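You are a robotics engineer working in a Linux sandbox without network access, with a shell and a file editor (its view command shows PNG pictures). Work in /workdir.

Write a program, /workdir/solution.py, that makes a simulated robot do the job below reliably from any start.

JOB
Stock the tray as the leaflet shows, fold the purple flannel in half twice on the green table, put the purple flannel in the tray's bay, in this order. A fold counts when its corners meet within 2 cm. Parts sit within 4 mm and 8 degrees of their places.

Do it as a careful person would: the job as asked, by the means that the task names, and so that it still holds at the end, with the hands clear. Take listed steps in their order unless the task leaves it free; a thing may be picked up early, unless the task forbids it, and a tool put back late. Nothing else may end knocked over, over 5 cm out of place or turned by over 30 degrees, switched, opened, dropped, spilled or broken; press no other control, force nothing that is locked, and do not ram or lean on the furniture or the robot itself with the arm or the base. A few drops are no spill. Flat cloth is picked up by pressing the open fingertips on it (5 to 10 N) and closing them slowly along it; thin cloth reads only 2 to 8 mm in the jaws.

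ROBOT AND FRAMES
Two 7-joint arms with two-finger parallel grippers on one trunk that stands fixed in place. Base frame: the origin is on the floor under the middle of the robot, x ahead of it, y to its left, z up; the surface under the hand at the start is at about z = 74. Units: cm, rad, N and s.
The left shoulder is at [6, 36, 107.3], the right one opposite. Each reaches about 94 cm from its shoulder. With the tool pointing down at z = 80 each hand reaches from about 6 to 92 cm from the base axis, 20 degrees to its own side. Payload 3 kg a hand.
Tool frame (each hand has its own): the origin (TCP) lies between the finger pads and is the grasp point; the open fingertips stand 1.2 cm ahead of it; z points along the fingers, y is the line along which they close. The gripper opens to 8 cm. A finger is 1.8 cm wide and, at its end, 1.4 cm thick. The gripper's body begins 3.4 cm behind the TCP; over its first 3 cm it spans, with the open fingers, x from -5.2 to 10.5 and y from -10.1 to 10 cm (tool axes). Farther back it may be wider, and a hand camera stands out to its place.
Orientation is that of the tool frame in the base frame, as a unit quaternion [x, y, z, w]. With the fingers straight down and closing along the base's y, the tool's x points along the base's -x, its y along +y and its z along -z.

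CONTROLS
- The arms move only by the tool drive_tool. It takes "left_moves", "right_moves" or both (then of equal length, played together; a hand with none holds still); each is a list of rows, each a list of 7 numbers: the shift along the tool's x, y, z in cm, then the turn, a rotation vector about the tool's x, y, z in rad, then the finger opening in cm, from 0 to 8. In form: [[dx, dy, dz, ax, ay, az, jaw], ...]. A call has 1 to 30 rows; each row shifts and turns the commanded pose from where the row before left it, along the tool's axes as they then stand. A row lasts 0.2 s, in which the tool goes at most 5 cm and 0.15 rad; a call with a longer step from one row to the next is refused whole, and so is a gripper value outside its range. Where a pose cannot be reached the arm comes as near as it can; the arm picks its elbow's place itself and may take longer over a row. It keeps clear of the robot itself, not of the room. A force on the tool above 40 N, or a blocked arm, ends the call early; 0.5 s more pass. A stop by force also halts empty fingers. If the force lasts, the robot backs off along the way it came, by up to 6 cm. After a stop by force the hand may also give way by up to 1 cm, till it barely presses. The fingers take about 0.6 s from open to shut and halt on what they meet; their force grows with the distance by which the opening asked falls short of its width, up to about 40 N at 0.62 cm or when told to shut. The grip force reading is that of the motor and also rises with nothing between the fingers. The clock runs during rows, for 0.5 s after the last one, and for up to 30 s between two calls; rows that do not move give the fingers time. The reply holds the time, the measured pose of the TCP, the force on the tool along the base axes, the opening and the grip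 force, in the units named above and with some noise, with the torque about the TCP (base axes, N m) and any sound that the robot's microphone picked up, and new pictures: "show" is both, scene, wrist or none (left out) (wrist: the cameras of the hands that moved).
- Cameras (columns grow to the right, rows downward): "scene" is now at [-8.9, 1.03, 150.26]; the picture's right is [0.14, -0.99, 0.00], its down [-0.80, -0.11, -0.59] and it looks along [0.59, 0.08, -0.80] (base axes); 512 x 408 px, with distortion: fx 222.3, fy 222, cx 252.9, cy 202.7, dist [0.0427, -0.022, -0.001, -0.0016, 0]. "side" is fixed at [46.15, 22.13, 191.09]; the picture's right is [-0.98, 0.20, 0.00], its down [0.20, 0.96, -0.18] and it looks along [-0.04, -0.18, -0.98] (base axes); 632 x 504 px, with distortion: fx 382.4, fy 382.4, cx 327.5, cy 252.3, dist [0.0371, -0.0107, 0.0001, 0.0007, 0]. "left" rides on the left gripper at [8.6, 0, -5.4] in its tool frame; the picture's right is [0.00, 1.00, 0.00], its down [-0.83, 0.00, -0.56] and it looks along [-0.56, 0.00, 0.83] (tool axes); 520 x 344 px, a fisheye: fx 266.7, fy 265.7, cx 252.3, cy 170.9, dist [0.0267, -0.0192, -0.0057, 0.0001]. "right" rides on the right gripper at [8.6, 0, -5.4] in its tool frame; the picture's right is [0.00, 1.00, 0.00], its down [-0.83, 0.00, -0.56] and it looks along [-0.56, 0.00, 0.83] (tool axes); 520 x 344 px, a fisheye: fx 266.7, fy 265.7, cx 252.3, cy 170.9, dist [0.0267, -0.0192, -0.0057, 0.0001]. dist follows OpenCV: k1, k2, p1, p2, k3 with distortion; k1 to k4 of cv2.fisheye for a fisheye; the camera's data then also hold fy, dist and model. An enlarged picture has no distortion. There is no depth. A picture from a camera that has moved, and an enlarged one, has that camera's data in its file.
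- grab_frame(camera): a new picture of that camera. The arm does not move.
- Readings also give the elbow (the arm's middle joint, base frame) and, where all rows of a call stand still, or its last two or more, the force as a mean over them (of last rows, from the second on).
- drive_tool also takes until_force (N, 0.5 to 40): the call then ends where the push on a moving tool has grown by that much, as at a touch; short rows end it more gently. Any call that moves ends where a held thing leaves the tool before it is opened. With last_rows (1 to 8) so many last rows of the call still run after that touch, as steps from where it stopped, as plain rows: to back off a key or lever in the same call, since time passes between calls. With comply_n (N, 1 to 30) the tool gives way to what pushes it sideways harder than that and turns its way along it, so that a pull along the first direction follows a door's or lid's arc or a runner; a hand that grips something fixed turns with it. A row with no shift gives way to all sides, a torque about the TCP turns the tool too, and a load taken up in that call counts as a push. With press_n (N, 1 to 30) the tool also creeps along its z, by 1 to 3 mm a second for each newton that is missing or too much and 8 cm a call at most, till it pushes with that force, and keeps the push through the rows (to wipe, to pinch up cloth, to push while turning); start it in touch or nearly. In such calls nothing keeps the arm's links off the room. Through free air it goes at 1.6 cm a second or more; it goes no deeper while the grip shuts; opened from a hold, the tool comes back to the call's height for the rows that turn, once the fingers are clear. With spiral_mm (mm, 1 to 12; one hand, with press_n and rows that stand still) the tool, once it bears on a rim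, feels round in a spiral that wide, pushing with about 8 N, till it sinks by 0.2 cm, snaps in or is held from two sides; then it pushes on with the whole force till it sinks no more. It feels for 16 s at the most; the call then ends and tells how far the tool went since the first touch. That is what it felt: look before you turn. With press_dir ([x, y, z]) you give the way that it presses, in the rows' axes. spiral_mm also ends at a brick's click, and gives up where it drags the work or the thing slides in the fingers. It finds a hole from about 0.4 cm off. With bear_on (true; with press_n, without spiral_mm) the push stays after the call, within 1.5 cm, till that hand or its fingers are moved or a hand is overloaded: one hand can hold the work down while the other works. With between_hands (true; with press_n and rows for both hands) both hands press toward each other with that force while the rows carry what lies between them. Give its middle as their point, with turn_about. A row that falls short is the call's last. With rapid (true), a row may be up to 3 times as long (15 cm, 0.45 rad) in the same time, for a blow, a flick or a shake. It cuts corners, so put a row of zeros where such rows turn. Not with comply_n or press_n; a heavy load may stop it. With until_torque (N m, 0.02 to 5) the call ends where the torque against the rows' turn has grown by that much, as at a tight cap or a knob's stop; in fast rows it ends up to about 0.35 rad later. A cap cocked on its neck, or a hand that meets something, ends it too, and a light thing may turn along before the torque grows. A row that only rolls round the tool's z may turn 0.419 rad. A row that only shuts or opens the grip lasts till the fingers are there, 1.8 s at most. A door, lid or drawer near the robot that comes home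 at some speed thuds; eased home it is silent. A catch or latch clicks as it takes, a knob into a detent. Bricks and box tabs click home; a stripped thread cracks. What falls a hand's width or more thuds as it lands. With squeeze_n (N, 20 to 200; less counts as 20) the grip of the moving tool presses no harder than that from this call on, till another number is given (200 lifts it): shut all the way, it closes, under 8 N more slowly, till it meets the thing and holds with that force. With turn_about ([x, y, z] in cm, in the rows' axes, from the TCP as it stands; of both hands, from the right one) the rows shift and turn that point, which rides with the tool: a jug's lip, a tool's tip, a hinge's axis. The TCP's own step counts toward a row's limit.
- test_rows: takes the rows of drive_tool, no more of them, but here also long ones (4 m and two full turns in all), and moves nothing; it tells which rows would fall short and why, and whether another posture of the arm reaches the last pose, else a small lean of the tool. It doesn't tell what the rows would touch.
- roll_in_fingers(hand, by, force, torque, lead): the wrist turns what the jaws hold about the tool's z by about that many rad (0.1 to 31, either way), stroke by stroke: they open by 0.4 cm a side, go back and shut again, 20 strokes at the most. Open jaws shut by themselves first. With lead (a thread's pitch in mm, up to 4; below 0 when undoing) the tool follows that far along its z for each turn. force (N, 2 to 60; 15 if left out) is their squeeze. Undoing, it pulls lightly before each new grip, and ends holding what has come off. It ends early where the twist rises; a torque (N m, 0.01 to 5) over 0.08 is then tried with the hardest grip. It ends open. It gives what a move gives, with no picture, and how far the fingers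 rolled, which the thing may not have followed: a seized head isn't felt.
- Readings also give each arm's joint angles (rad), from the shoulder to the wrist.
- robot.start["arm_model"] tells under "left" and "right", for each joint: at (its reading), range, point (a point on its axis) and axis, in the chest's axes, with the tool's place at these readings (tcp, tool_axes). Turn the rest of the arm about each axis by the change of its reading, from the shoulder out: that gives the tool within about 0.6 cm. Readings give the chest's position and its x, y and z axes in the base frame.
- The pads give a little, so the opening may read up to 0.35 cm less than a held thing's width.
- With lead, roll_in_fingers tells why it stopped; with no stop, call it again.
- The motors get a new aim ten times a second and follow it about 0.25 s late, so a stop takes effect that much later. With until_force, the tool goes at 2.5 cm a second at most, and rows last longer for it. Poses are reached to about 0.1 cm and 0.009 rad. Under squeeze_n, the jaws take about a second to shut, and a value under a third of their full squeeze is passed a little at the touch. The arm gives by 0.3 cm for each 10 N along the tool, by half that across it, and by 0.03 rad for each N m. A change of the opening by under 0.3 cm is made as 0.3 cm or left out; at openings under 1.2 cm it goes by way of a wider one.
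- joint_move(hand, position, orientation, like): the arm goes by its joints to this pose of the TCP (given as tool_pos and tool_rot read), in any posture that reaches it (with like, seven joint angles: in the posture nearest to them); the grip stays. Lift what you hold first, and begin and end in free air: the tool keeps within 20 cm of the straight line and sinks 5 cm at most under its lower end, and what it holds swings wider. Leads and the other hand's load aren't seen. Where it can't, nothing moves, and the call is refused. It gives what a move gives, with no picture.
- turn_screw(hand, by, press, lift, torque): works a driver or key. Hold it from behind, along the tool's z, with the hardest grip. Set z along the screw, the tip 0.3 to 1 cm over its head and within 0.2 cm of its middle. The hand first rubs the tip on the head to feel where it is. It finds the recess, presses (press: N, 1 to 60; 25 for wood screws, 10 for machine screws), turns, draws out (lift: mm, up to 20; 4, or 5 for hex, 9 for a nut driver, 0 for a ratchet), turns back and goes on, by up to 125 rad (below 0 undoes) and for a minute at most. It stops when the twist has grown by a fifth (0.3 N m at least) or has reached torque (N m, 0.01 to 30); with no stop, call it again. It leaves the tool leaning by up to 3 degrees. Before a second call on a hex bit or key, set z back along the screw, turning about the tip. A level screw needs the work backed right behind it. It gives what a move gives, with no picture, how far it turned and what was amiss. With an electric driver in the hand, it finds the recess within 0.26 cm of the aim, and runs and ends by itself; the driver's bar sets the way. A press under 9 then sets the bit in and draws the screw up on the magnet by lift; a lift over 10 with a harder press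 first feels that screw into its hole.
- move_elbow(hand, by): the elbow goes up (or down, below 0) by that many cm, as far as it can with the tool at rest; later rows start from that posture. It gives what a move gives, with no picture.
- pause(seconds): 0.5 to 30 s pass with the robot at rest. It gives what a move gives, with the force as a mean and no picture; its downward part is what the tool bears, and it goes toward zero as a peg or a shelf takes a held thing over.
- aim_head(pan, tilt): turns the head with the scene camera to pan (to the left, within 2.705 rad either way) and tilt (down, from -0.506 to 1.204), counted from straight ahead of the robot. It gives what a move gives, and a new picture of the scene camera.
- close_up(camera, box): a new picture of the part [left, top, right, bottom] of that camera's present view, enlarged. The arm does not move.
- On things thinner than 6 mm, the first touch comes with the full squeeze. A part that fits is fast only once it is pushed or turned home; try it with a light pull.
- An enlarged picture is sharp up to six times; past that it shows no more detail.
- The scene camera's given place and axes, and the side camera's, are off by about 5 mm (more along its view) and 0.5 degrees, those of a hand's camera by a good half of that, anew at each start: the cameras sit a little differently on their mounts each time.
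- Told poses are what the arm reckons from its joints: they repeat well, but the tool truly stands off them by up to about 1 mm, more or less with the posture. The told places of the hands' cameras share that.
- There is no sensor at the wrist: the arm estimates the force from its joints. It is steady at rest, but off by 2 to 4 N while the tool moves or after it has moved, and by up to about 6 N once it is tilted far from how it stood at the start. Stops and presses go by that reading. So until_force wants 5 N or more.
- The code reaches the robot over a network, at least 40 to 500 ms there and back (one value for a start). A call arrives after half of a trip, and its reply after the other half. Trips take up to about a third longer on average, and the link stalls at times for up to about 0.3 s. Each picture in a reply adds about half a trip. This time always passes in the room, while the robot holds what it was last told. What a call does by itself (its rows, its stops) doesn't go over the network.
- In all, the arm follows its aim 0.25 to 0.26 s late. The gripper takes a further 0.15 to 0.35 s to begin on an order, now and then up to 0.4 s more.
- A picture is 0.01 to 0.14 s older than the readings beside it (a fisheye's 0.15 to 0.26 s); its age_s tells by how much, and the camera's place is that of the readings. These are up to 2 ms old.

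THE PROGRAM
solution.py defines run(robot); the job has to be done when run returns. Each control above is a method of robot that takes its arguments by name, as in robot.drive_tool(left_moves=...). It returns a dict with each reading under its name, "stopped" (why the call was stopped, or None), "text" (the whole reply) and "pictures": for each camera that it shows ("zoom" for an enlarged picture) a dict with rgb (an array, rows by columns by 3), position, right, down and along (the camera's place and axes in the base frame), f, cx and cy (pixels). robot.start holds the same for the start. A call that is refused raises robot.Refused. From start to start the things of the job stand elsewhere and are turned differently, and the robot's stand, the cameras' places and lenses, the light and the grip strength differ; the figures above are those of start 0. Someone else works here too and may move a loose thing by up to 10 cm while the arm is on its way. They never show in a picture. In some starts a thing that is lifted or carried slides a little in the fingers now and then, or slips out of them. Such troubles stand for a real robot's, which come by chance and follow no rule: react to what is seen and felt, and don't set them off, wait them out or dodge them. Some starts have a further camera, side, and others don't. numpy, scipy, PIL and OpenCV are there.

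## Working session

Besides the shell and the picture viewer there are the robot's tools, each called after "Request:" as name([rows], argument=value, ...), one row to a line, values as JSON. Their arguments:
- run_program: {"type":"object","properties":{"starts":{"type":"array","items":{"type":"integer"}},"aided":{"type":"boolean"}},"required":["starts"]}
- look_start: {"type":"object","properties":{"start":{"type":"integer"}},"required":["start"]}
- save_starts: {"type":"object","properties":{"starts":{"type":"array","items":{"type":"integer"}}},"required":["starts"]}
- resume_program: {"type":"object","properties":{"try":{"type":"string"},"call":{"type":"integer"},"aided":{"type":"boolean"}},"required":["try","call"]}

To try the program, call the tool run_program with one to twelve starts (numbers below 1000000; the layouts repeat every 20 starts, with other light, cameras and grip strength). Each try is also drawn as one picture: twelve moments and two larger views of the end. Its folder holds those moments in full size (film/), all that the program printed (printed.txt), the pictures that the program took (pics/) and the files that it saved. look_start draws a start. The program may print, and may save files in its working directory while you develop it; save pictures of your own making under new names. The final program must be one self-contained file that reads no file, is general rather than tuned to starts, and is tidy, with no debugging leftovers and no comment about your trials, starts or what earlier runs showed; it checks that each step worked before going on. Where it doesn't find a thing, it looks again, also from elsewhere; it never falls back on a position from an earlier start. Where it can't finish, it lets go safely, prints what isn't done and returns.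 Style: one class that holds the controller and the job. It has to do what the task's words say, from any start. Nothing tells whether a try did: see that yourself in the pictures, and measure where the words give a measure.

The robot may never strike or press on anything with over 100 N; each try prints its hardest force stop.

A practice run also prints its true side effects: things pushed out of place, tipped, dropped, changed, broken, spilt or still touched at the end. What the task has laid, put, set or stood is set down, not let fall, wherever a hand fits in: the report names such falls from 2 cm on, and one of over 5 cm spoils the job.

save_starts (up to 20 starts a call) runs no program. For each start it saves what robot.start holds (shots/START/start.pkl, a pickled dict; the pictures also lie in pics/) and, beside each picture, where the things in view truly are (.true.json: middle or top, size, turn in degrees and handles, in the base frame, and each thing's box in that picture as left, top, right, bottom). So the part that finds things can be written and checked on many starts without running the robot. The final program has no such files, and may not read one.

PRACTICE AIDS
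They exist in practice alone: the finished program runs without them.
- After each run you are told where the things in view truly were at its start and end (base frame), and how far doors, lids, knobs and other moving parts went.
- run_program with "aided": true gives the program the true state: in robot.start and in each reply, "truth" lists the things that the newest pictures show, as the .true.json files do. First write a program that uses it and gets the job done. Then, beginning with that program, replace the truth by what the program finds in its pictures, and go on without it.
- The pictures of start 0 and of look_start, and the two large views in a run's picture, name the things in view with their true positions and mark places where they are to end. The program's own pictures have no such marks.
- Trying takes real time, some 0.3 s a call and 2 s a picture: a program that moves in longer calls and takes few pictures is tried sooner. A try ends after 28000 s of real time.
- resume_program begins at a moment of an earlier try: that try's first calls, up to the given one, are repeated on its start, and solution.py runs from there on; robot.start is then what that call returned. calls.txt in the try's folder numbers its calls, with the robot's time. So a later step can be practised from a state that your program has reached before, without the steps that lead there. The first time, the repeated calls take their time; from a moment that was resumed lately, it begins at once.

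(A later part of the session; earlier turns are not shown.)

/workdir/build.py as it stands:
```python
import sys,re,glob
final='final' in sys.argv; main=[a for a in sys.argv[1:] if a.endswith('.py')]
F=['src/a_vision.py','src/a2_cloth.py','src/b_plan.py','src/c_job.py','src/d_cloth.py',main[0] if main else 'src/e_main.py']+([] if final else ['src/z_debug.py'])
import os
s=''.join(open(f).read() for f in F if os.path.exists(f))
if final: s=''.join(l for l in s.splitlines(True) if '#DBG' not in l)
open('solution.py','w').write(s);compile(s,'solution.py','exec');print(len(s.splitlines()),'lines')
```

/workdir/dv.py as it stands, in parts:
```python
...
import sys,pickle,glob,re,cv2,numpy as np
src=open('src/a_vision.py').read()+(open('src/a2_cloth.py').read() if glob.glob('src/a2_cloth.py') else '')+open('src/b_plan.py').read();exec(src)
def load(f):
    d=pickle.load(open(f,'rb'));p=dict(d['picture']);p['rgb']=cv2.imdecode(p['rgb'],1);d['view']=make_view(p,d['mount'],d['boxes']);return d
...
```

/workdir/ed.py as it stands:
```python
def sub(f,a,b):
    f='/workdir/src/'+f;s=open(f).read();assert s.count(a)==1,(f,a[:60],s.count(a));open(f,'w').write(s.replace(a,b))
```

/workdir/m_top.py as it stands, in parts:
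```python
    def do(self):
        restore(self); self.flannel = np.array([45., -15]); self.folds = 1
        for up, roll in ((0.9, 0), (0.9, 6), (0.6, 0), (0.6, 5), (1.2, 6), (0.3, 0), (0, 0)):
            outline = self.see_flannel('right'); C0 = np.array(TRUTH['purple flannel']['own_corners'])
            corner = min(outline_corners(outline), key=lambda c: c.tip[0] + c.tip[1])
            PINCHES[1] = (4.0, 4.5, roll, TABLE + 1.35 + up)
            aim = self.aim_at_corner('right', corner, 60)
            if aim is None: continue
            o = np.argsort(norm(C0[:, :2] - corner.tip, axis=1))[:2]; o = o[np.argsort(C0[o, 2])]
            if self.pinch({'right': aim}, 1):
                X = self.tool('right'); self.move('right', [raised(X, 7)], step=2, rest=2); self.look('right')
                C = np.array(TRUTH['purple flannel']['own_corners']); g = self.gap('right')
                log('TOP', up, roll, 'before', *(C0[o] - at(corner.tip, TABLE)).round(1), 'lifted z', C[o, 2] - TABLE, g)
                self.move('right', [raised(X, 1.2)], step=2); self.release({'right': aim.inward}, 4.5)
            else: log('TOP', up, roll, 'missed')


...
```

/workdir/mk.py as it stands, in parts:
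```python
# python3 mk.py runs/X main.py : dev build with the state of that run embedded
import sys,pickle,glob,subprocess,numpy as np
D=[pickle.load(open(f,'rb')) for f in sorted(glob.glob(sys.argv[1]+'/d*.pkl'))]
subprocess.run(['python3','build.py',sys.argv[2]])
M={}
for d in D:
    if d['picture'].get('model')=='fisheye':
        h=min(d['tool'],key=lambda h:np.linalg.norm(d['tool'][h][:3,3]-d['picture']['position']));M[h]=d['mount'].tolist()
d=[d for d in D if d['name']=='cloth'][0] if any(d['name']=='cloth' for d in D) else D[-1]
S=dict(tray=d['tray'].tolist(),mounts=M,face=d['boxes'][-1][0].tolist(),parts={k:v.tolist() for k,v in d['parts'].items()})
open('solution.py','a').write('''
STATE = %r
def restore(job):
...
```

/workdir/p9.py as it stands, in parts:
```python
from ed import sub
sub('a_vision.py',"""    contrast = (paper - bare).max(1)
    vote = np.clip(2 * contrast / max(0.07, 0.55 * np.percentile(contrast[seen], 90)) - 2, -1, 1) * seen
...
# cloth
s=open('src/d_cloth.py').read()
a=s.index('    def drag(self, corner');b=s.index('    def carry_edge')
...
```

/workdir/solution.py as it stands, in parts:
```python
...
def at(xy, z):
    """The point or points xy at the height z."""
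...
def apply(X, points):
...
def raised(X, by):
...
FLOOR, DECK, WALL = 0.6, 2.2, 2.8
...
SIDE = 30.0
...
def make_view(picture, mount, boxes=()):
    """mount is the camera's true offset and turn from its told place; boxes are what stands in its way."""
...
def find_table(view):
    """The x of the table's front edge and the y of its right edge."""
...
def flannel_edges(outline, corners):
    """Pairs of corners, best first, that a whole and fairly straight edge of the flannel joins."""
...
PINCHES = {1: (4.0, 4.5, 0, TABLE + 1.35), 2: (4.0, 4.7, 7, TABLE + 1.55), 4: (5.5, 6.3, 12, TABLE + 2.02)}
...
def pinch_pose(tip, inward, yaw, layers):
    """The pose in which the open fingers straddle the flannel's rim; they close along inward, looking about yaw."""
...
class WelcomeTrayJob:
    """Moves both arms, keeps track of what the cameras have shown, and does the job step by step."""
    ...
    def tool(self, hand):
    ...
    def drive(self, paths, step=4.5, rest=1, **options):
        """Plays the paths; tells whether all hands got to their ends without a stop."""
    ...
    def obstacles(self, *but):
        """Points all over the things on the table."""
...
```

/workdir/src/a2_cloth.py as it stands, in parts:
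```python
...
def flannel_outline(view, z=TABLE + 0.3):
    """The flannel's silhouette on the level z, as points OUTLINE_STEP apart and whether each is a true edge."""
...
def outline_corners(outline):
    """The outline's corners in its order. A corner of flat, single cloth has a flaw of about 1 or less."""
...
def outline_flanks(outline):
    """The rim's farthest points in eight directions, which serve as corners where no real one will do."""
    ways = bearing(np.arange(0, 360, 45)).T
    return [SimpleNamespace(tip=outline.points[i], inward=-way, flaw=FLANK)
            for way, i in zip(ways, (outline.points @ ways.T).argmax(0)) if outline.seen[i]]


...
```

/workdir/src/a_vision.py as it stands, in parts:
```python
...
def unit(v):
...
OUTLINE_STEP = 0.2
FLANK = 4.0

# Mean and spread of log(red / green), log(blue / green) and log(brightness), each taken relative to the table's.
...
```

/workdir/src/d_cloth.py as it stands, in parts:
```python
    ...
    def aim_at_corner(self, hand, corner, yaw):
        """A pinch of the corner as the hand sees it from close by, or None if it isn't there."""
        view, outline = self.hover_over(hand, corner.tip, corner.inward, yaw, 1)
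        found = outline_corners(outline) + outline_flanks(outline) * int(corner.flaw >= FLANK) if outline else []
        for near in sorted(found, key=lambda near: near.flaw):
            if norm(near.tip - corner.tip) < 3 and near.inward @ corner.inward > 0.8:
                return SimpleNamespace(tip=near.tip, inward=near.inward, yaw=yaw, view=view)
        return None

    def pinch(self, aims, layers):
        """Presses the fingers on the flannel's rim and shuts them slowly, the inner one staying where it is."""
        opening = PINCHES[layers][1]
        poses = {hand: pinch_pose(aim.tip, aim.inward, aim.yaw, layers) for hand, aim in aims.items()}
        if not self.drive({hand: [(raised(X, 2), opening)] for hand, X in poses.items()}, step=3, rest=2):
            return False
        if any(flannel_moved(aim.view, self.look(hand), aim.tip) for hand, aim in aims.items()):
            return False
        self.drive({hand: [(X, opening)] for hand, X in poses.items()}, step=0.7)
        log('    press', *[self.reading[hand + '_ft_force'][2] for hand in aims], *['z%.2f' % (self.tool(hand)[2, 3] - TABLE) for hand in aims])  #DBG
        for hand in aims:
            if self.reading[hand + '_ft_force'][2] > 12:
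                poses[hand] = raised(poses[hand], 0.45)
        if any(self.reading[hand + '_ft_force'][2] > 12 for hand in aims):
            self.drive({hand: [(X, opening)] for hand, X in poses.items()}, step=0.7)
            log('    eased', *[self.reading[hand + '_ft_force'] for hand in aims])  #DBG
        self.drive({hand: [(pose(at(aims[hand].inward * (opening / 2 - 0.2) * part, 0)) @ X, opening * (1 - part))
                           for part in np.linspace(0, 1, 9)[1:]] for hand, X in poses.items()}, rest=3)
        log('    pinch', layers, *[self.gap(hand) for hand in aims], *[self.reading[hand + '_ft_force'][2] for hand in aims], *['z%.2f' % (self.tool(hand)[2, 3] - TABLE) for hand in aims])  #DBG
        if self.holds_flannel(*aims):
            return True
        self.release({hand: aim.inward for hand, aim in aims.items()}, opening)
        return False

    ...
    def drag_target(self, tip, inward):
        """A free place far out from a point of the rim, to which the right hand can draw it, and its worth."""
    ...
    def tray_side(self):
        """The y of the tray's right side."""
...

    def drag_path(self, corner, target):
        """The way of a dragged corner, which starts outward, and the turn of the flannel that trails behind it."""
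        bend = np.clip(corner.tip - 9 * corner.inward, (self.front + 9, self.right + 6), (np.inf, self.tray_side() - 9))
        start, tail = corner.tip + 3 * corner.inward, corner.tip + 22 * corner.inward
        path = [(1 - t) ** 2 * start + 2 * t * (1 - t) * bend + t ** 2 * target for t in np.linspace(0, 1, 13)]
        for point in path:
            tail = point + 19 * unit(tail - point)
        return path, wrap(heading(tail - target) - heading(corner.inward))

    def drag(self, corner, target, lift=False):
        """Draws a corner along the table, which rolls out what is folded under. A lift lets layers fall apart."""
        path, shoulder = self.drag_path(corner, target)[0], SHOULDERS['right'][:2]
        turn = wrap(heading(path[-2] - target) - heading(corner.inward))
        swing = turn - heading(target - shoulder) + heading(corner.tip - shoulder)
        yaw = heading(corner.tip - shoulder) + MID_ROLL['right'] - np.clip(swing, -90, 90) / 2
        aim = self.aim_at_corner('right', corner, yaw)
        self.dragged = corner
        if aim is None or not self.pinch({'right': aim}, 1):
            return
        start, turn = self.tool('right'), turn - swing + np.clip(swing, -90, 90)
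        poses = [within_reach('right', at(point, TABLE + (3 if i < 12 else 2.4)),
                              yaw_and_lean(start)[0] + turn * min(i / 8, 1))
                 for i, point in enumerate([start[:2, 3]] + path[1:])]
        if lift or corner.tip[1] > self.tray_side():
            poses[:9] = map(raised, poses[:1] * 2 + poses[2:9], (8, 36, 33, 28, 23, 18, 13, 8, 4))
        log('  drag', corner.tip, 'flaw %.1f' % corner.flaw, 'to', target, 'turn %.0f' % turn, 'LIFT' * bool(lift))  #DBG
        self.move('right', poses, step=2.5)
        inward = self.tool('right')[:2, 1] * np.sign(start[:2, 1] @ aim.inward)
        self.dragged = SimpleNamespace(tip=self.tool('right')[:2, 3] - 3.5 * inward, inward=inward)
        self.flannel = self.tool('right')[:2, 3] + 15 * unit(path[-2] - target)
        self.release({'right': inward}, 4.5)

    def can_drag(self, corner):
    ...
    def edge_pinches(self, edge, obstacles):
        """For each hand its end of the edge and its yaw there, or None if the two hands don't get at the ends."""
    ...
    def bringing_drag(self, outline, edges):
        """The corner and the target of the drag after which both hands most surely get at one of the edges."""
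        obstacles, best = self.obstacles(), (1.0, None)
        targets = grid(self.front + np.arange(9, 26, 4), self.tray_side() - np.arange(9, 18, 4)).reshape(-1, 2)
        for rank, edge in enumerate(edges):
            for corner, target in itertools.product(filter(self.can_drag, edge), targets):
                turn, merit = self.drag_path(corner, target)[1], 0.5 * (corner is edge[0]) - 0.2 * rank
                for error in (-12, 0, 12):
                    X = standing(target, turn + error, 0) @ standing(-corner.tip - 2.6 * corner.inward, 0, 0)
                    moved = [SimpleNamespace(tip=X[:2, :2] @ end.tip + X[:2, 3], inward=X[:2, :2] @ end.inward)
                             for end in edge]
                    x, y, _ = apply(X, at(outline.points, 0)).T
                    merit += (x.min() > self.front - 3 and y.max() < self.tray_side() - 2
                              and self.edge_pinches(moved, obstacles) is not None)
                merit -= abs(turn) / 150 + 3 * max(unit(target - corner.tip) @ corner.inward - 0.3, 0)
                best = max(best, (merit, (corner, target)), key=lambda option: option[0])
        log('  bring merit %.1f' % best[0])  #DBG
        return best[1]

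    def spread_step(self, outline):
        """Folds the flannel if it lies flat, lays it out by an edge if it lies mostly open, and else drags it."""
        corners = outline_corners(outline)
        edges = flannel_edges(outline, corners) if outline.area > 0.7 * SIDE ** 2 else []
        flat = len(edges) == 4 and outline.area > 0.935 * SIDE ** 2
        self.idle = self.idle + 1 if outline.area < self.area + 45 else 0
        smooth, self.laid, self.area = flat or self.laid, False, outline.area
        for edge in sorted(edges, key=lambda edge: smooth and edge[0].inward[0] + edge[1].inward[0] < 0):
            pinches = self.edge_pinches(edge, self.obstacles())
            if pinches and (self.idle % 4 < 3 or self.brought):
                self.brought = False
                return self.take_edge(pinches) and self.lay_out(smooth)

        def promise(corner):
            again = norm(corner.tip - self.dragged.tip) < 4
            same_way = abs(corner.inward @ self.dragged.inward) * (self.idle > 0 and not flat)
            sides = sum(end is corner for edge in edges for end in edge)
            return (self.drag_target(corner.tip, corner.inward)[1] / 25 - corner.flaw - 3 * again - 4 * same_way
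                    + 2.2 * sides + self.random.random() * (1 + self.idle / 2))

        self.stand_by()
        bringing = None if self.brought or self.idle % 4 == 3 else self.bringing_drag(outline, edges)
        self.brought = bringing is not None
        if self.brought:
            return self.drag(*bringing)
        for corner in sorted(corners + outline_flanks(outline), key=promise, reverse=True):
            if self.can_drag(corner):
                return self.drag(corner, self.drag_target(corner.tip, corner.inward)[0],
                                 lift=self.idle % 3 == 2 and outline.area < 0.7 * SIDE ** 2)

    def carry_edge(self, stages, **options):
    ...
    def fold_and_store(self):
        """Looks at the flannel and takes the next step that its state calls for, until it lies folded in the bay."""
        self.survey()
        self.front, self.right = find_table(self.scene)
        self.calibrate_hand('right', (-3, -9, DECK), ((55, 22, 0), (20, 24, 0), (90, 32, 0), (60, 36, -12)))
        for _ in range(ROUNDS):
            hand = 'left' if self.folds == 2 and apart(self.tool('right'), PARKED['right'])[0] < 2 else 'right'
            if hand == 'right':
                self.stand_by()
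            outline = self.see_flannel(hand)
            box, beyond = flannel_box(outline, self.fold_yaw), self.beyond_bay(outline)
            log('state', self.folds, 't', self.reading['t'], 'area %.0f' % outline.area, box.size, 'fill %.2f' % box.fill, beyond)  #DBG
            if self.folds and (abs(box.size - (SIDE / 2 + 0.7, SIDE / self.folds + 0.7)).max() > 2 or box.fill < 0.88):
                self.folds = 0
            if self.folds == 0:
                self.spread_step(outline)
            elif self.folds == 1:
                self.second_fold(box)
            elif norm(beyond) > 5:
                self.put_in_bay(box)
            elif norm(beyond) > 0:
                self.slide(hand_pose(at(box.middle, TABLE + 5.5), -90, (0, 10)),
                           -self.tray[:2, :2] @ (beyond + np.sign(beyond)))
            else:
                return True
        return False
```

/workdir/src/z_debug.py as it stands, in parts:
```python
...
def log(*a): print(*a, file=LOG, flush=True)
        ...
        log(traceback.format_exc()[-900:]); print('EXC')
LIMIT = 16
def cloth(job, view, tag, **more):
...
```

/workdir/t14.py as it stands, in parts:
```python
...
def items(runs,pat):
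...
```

```bash
cd /workdir; python3 - <<'E'
from dv import *
np.set_printoptions(precision=2,suppress=True,linewidth=200)
d=load('runs/028_start65/d002.pkl');o=flannel_outline(d['view']);points=o.points;count=len(points)
before, after = (unit(np.roll(points, way * 10, axis=0) - points) for way in (1, -1))
bend = ((before * after).sum(1) + 1) * (after[:, 0] * before[:, 1] > after[:, 1] * before[:, 0])
i=norm(o.points-(37.5,-31),axis=1).argmin();k=np.arange(i-16,i+16)%count;print(i,count);print(bend[k]);print(points[k].T);print(o.seen[k].astype(int))
E
```

```text
12 508
[0.03 0.05 0.1  0.16 0.19 0.19 0.17 0.16 0.19 0.23 0.25 0.21 0.15 0.1  0.12 0.18 0.27 0.33 0.31 0.25 0.19 0.16 0.15 0.14 0.09 0.04 0.01 0.   0.   0.   0.   0.  ]
[[ 37.12  37.12  37.12  37.14  37.17  37.2   37.23  37.27  37.3   37.36  37.48  37.66  37.86  38.05  38.19  38.24  38.26  38.33  38.47  38.67  38.87  39.07  39.27  39.47  39.67  39.87  40.07  40.27
   40.47  40.66  40.86  41.07]
 [-28.2  -28.4  -28.6  -28.8  -29.   -29.2  -29.39 -29.59 -29.79 -29.98 -30.13 -30.22 -30.26 -30.31 -30.45 -30.65 -30.84 -31.03 -31.17 -31.21 -31.22 -31.22 -31.22 -31.22 -31.22 -31.22 -31.22 -31.23
  -31.27 -31.29 -31.3  -31.3 ]]
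[1 1 1 1 1 1 1 1 1 1 1 1 1 1 1 1 1 1 1 1 1 1 1 1 1 1 1 1 1 1 1 1]
```

```bash
cd /workdir; python3 - <<'E'
from ed import sub
sub('d_cloth.py','''        found = outline_corners(outline) + outline_flanks(outline) * int(corner.flaw >= FLANK) if outline else []
        for near in sorted(found, key=lambda near: near.flaw):
            if norm(near.tip - corner.tip) < 3 and near.inward @ corner.inward > 0.8:
                return SimpleNamespace(tip=near.tip, inward=near.inward, yaw=yaw, view=view)
        return None
''','''        if outline is None:
            return None
        for near in sorted(outline_corners(outline), key=lambda near: near.flaw):
            if norm(near.tip - corner.tip) < 3 and near.inward @ corner.inward > 0.8:
                return SimpleNamespace(tip=near.tip, inward=near.inward, yaw=yaw, view=view)
        offsets = outline.points - corner.tip
        offset = offsets[(offsets @ corner.inward + 99 * (~outline.seen | (norm(offsets, axis=1) > 6))).argmin()]
        if norm(offset) < 3.5 and abs(offset @ corner.inward) < 1.5:
            return SimpleNamespace(tip=corner.tip + offset, inward=corner.inward, yaw=yaw, view=view)
        return None
''')
sub('a2_cloth.py',"inward=-way, flaw=FLANK)","inward=-way, flaw=4.0)")
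sub('a_vision.py',"FLANK = 4.0\n","")
E
sed -i 's/corner, 60)/corner, 110)/' m_top.py; python3 mk.py runs/026_start65 m_top.py
```

```text
1919 lines
```

Request:
resume_program(try="026_start65", call=266, aided=true)

```text
start 65: the program ran to its end; ended at 657 s after 89 calls; force stops 0; side effects: none; picture: runs/029_start65/film.png
truly, at the start (base frame, cm): little green bottle middle [40.3, 41.5, 78.0], turned 28.0 degrees; little pink bottle middle [32.2, 32.5, 78.0], turned -89.0 degrees; little black bottle middle [35.1, 41.7, 78.0], turned -120.0 degrees; little yellow bottle middle [30.7, 25.0, 78.0], turned 122.0 degrees; blue tumbler middle [36.3, 16.6, 78.0], turned -85.0 degrees; soap dish middle [38.8, 29.1, 75.0], turned -165.0 degrees; guest soap middle [36.8, 3.5, 75.2], turned 164.0 degrees; purple flannel middle [47.6, -34.4, 75.7], its own corners [[44.0, -30.0, 74.3], [37.0, -44.0, 74.4], [46.4, -41.7, 75.0], [59.8, -29.4, 74.3]], 39% lying open; green table top [68.4, -5.0, 74.0], turned -90.0 degrees; tray's bay top [55.4, 14.9, 74.6], turned -90.0 degrees; welcome tray middle [55.4, 22.0, 75.4], turned -90.0 degrees; leaflet middle [87.7, 11.8, 87.3], turned -106.0 degrees
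truly, at the end (base frame, cm): little green bottle middle [63.5, 37.1, 78.6], turned -87.0 degrees; little pink bottle middle [58.1, 37.2, 78.6], turned -92.0 degrees; little black bottle middle [52.8, 37.1, 78.6], turned -90.0 degrees; little yellow bottle middle [47.3, 37.2, 78.6], turned -88.0 degrees; blue tumbler middle [60.5, 30.2, 78.6], turned -56.0 degrees; soap dish middle [50.4, 30.1, 75.6], turned -89.0 degrees; guest soap middle [50.5, 30.2, 76.3], turned -87.0 degrees; purple flannel middle [42.6, -20.8, 74.7], its own corners [[35.6, -35.3, 74.3], [34.8, -33.9, 74.3], [37.0, -4.9, 74.3], [35.8, -7.2, 74.3]], 53% lying open; green table top [68.4, -5.0, 74.0], turned -90.0 degrees; tray's bay top [55.4, 14.8, 74.6], turned -90.0 degrees; welcome tray middle [55.4, 22.0, 75.4], turned -90.0 degrees
```

```bash
cd /workdir; grep -E 'TOP|press|pinch|eased|Error|STOP' runs/029_start65/log.txt
```

```text
    press 0.8 z2.29
    pinch 1 0.3 1.4 z2.28
TOP 0.9 0 before [0.7 0.6 0.3] [0.  1.4 0.7] lifted z [0.3 7.6] 0.3
    press 1.5 z2.24
    pinch 1 0.59 0.7 z2.31
TOP 0.9 6 before [0.3 0.7 0.3] [0.  1.2 0.8] lifted z [0.3 7.9] 0.59
    press 2.9 z2.01
    pinch 1 0.73 4.9 z1.92
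TOP 0.6 0 before [-0.1  1.5  0.3] [-0.   0.8  0.4] lifted z [7.1 7.2] 0.73
    press 2.8 z1.96
    pinch 1 0.73 3.6 z2.01
TOP 0.6 5 before [0.1 0.9 0.3] [-0.1  1.9  0.3] lifted z [7.4 7.2] 0.73
    press 1.7 z2.50
    pinch 1 0.0 0.5 z2.55
TOP 1.2 6 missed
    press 9.5 z1.83
    pinch 1 0.53 14.8 z1.76
TOP 0.3 0 before [-0.2  2.1  0.3] [0.4 0.9 0.5] lifted z [0.3 9.5] 0.3
    press 15.2 z1.74
    eased [-2.3, 0.4, 12.9]
    pinch 1 0.36 11.6 z1.79
TOP 0 0 before [-0.4  2.6  0.3] [-0.   1.   1.5] lifted z [0.3 7.6] 0.36
```

```bash
cd /workdir; python3 - <<'E'
from ed import sub
sub('d_cloth.py','''    def pinch(self, aims, layers):
        """Presses the fingers on the flannel's rim and shuts them slowly, the inner one staying where it is."""
        opening = PINCHES[layers][1]
        poses = {hand: pinch_pose(aim.tip, aim.inward, aim.yaw, layers) for hand, aim in aims.items()}
''','''    def pinch(self, aims, layers, skim=0.0):
        """Presses the fingers on the flannel's rim and shuts them slowly, the inner one staying where it is.

        With skim they stay that much higher, so as to take only the uppermost layer.
        """
        opening = PINCHES[layers][1]
        poses = {hand: raised(pinch_pose(aim.tip, aim.inward, aim.yaw, layers), skim + FLOOR * self.over_tray(aim.tip))
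                 for hand, aim in aims.items()}
''')
sub('d_cloth.py','''        for hand in aims:
            if self.reading[hand + '_ft_force'][2] > 12:
                poses[hand] = raised(poses[hand], 0.45)
        if any(self.reading[hand + '_ft_force'][2] > 12 for hand in aims):
            self.drive({hand: [(X, opening)] for hand, X in poses.items()}, step=0.7)
            log('    eased', *[self.reading[hand + '_ft_force'] for hand in aims])  #DBG
''','''        poses = {hand: self.tool(hand) if self.reading[hand + '_ft_force'][2] > 12 else X for hand, X in poses.items()}
''')
sub('d_cloth.py','''    def drag_path(self''','''    def over_tray(self, xy):
        return bool((abs(apply(inv(self.tray), at(xy, 0))[:2]) < (11, 18)).all())

    def drag_path(self''')
sub('d_cloth.py',"def drag(self, corner, target, lift=False):","def drag(self, corner, target, lift=False, skim=0.0):")
sub('d_cloth.py',"not self.pinch({'right': aim}, 1):\n            return\n        start, turn","not self.pinch({'right': aim}, 1, skim):\n            return\n        start, turn")
sub('d_cloth.py',"'LIFT' * bool(lift))","'LIFT' * bool(lift), 'SKIM %.1f' % skim if skim else '')")
sub('d_cloth.py','''        for corner in sorted(corners + outline_flanks(outline), key=promise, reverse=True):
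            if self.can_drag(corner):
                return self.drag(corner, self.drag_target(corner.tip, corner.inward)[0],
                                 lift=self.idle % 3 == 2 and outline.area < 0.7 * SIDE ** 2)
''','''        lift = self.idle % 4 > 1 and outline.area < 0.7 * SIDE ** 2
        skim = self.random.choice((0.85, 0.85 if outline.area > 0.33 * SIDE ** 2 else 1.8))
        skim *= lift and (self.idle % 4 == 2 or outline.area < 0.58 * SIDE ** 2)
        ranked = sorted(corners + outline_flanks(outline), key=promise, reverse=True)
        for corner in filter(self.can_drag, list(self.random.permutation(corners)) * bool(skim) + ranked):
            return self.drag(corner, self.drag_target(corner.tip, corner.inward)[0], lift, skim)
''')
sub('d_cloth.py',"""or box.fill < 0.88):
                self.folds = 0
""","""or box.fill < 0.88):
                self.folds, self.idle = 0, 1
            if self.folds and self.folds == self.spoil: log('SPOIL', self.folds); self.folds, self.idle, self.spoil = 0, 1, 0  #DBG
""")
sub('d_cloth.py',"""        self.front, self.right = find_table(self.scene)
""","""        self.front, self.right = find_table(self.scene)
        self.spoil = SPOIL[int(self.scene.rgb.sum()) % len(SPOIL)]  #DBG
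""")
sub('z_debug.py',"LIMIT = 16","SPOIL = (0, 0, 0, 1, 1, 2)")
E
python3 build.py; python3 - <<'E'
import sys;sys.path.insert(0,'/workdir')
import os;os.chdir('/tmp')
import solution as S,pickle,glob,cv2,numpy as np,time
from types import SimpleNamespace
os.chdir('/workdir')
S.log=print
# dry test of bringing_drag on the states of 69
L=open('runs/026_start69/log.txt','rb').read()
job=S.WelcomeTrayJob(SimpleNamespace(start={}))
for f in sorted(glob.glob('runs/026_start69/d*.pkl')):
    d=pickle.load(open(f,'rb'))
    if d['name']!='cloth' or not L[:d['line']].decode().splitlines()[-1].startswith('  see'): continue
    p=dict(d['picture']);p['rgb']=cv2.imdecode(p['rgb'],1);v=S.make_view(p,d['mount'],d['boxes'])
    job.tray=d['tray'];job.parts=d['parts'];job.leaflet=d['boxes'][-1][0]@S.inv(S.FACE);job.front,job.right=job.tray[0,3]-26,job.tray[1,3]-101
    o=S.flannel_outline(v);K=S.outline_corners(o);E=S.flannel_edges(o,K) if o.area>630 else []
    t=time.time();b=job.bringing_drag(o,E)
    print(len(E),[job.edge_pinches(e,job.obstacles()) is not None for e in E],b and (b[0].tip,b[1],job.drag_path(*b)[1].round()),'%.1fs'%(time.time()-t))
E
```

```text
1946 lines
  bring merit 1.0
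0 [] None 0.0s
  bring merit 1.0
0 [] None 0.0s
  bring merit 1.2
1 [False] (array([ 81.48, -19.24]), array([64.46, -9.04]), np.float64(60.0)) 0.0s
  bring merit 1.0
1 [False] None 0.1s
  bring merit 2.7
3 [False, False, False] (array([ 48.27, -24.15]), array([ 52.46, -13.04]), np.float64(-34.0)) 0.1s
  bring merit 1.8
3 [False, False, False] (array([ 68.55, -32.17]), array([56.46, -5.04]), np.float64(26.0)) 0.1s
  bring merit 2.4
3 [False, False, False] (array([ 40.55, -25.62]), array([48.46, -5.04]), np.float64(-53.0)) 0.2s
  bring merit 1.7
2 [True, False] (array([52.24,  3.77]), array([52.46, -9.04]), np.float64(28.0)) 0.1s
  bring merit 1.2
2 [False, False] (array([ 36.84, -54.9 ]), array([64.46, -5.04]), np.float64(-99.0)) 0.1s
  bring merit 1.2
2 [False, False] (array([ 71.1 , -45.05]), array([ 48.46, -13.04]), np.float64(-107.0)) 0.0s
  bring merit 1.0
2 [False, False] None 0.1s
  bring merit 1.0
2 [False, False] None 0.0s
  bring merit 1.0
2 [False, False] None 0.1s
  bring merit 1.0
2 [False, False] None 0.0s
  bring merit 2.1
4 [False, False, False, False] (array([ 79.  , -64.17]), array([64.46, -5.04]), np.float64(111.0)) 0.2s
  bring merit 2.6
4 [False, False, True, True] (array([ 41.13, -25.7 ]), array([48.46, -9.04]), np.float64(-46.0)) 0.2s
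```

```bash
cd /workdir; python3 - <<'E'
from ed import sub
sub('d_cloth.py',"obstacles, best = self.obstacles(), (1.0, None)","obstacles, best = self.obstacles(), (0.0, None)")
sub('d_cloth.py',"turn, merit = self.drag_path(corner, target)[1], 0.5 * (corner is edge[0]) - 0.2 * rank","turn, merit = self.drag_path(corner, target)[1], -0.5 * (corner is edge[1]) - 0.2 * rank")
sub('d_cloth.py',"merit -= abs(turn) / 150 + 3 * max(unit(target - corner.tip) @ corner.inward - 0.3, 0)","""merit -= (abs(turn) / 200 + 3 * max(unit(target - corner.tip) @ corner.inward - 0.5, 0)
                          + max(20 - norm(target - corner.tip), 0) / 10)""")
E
python3 build.py; cat > t26.py <<'E'
import sys;sys.path.insert(0,'/workdir')
import os;os.chdir('/tmp')
import solution as S,pickle,glob,cv2,numpy as np,time
from types import SimpleNamespace
os.chdir('/workdir')
S.log=lambda *a:print(*a,end=' ')
job=S.WelcomeTrayJob(SimpleNamespace(start={}))
for run in sys.argv[1:]:
  L=open(run+'/log.txt','rb').read()
  for f in sorted(glob.glob(run+'/d*.pkl')):
    d=pickle.load(open(f,'rb'))
    if d['name']!='cloth' or not L[:d['line']].decode().splitlines()[-1].startswith('  see'): continue
    p=dict(d['picture']);p['rgb']=cv2.imdecode(p['rgb'],1);v=S.make_view(p,d['mount'],d['boxes'])
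    job.tray=d['tray'];job.parts=d['parts'];job.leaflet=d['boxes'][-1][0]@S.inv(S.FACE);job.front,job.right=job.tray[0,3]-26,job.tray[1,3]-101
    o=S.flannel_outline(v);K=S.outline_corners(o);E=S.flannel_edges(o,K) if o.area>630 else []
    if not E or any(job.edge_pinches(e,job.obstacles()) for e in E): continue
    b=job.bringing_drag(o,E)
    print(run[-2:],o.middle.round(),len(E),b and (b[0].tip.round(),b[0].inward.round(1),b[1].round(),int(job.drag_path(*b)[1])))
E
python3 t26.py runs/026_start69 runs/026_start6[248]
```

```text
1947 lines
  bring merit 1.4 69 [ 65. -24.] 1 (array([ 81., -19.]), array([-1. , -0.2]), array([64., -9.]), 60)
  bring merit 1.0 69 [ 66. -54.] 1 (array([ 61., -75.]), array([0.1, 1. ]), array([ 64., -13.]), -110)
  bring merit 2.1 69 [ 67. -24.] 3 (array([ 48., -24.]), array([1., 0.]), array([60., -5.]), -62)
  bring merit 1.4 69 [ 67. -53.] 3 (array([ 69., -32.]), array([-0.1, -1. ]), array([56., -5.]), 26)
  bring merit 2.6 69 [ 61. -22.] 3 (array([ 41., -26.]), array([1. , 0.2]), array([48., -5.]), -53)
  bring merit 1.5 69 [ 58. -57.] 2 (array([ 37., -55.]), array([1., 0.]), array([64., -5.]), -99)
  bring merit 1.5 69 [ 73. -24.] 2 (array([ 71., -45.]), array([-0.,  1.]), array([ 48., -13.]), -107)
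  bring merit 1.0 69 [ 68. -55.] 2 (array([ 60., -75.]), array([0.3, 1. ]), array([ 56., -13.]), -136)
  bring merit 0.0 69 [ 67. -24.] 2 None
  bring merit 1.0 69 [ 68. -55.] 2 (array([ 60., -75.]), array([0.3, 1. ]), array([ 56., -13.]), -136)
  bring merit 0.0 69 [ 67. -24.] 2 None
  bring merit 2.3 69 [ 58. -60.] 4 (array([ 79., -64.]), array([-1. ,  0.2]), array([ 64., -13.]), 109)
  bring merit 2.6 64 [ 57. -45.] 4 (array([ 64., -25.]), array([-0.3, -0.9]), array([54.,  5.]), 31)
  bring merit 2.6 68 [ 52. -62.] 2 (array([ 64., -44.]), array([-0.6, -0.8]), array([ 59., -18.]), 36)
  bring merit 2.8 68 [ 51. -63.] 2 (array([ 64., -46.]), array([-0.7, -0.7]), array([ 59., -18.]), 42)
  bring merit 2.5 68 [ 55. -60.] 4 (array([ 57., -39.]), array([-0.2, -1. ]), array([ 59., -14.]), 3)
```

```bash
cd /workdir; python3 - <<'E'
from ed import sub
sub('d_cloth.py',"""merit -= (abs(turn) / 200 + 3 * max(unit(target - corner.tip) @ corner.inward - 0.5, 0)
                          + max(20 - norm(target - corner.tip), 0) / 10)""","""merit -= (abs(turn) / 200 + 3 * (unit(target - corner.tip) @ corner.inward > 0.45)
                          + max(20 - norm(target - corner.tip), 0) / 10)""")
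sub('d_cloth.py',"x.min() > self.front - 3","x.min() > self.front - 6")
sub('d_cloth.py',"np.arange(9, 26, 4), self.tray_side() - np.arange(9, 18, 4)","np.arange(9, 26, 2), self.tray_side() - np.arange(8, 18, 3)")
E
python3 build.py; python3 t26.py runs/026_start69; sed -n '/def spread_step/,/def carry_edge/p' src/d_cloth.py
```

```text
1947 lines
  bring merit 0.0 69 [ 65. -24.] 1 None
  bring merit 0.0 69 [ 66. -54.] 1 None
  bring merit 2.2 69 [ 67. -24.] 3 (array([ 48., -24.]), array([1., 0.]), array([56., -7.]), -53)
  bring merit 1.4 69 [ 67. -53.] 3 (array([ 69., -32.]), array([-0.1, -1. ]), array([56., -4.]), 26)
  bring merit 0.8 69 [ 61. -22.] 3 (array([62., -3.]), array([ 0., -1.]), array([48., -7.]), 37)
  bring merit 0.8 69 [ 58. -57.] 2 (array([ 79., -54.]), array([-1., -0.]), array([54., -4.]), 106)
  bring merit 0.0 69 [ 73. -24.] 2 None
  bring merit 0.1 69 [ 68. -55.] 2 (array([ 72., -34.]), array([-0.3, -1. ]), array([ 60., -10.]), 34)
  bring merit 0.0 69 [ 67. -24.] 2 None
  bring merit 0.2 69 [ 68. -55.] 2 (array([ 70., -34.]), array([-0.3, -1. ]), array([62., -7.]), 24)
  bring merit 0.0 69 [ 67. -24.] 2 None
  bring merit 1.5 69 [ 58. -60.] 4 (array([ 38., -56.]), array([ 1. , -0.2]), array([ 58., -13.]), -82)
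    def spread_step(self, outline):
        """Folds the flannel if it lies flat, lays it out by an edge if it lies mostly open, and else drags it."""
        corners = outline_corners(outline)
        edges = flannel_edges(outline, corners) if outline.area > 0.7 * SIDE ** 2 else []
        flat = len(edges) == 4 and outline.area > 0.935 * SIDE ** 2
        self.idle = self.idle + 1 if outline.area < self.area + 45 else 0
        smooth, self.laid, self.area = flat or self.laid, False, outline.area
        for edge in sorted(edges, key=lambda edge: smooth and edge[0].inward[0] + edge[1].inward[0] < 0):
            pinches = self.edge_pinches(edge, self.obstacles())
            if pinches and (self.idle % 4 < 3 or self.brought):
                self.brought = False
                return self.take_edge(pinches) and self.lay_out(smooth)

        def promise(corner):
            again = norm(corner.tip - self.dragged.tip) < 4
            same_way = abs(corner.inward @ self.dragged.inward) * (self.idle > 0 and not flat)
            sides = sum(end is corner for edge in edges for end in edge)
            return (self.drag_target(corner.tip, corner.inward)[1] / 25 - corner.flaw - 3 * again - 4 * same_way
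                    + 2.2 * sides + self.random.random() * (1 + self.idle / 2))

        self.stand_by()
        bringing = None if self.brought or self.idle % 4 == 3 else self.bringing_drag(outline, edges)
        self.brought = bringing is not None
        if self.brought:
            return self.drag(*bringing)
        lift = self.idle % 4 > 1 and outline.area < 0.7 * SIDE ** 2
        skim = self.random.choice((0.85, 0.85 if outline.area > 0.33 * SIDE ** 2 else 1.8))
        skim *= lift and (self.idle % 4 == 2 or outline.area < 0.58 * SIDE ** 2)
        ranked = sorted(corners + outline_flanks(outline), key=promise, reverse=True)
        for corner in filter(self.can_drag, list(self.random.permutation(corners)) * bool(skim) + ranked):
            return self.drag(corner, self.drag_target(corner.tip, corner.inward)[0], lift, skim)

    def carry_edge(self, stages, **options):
```

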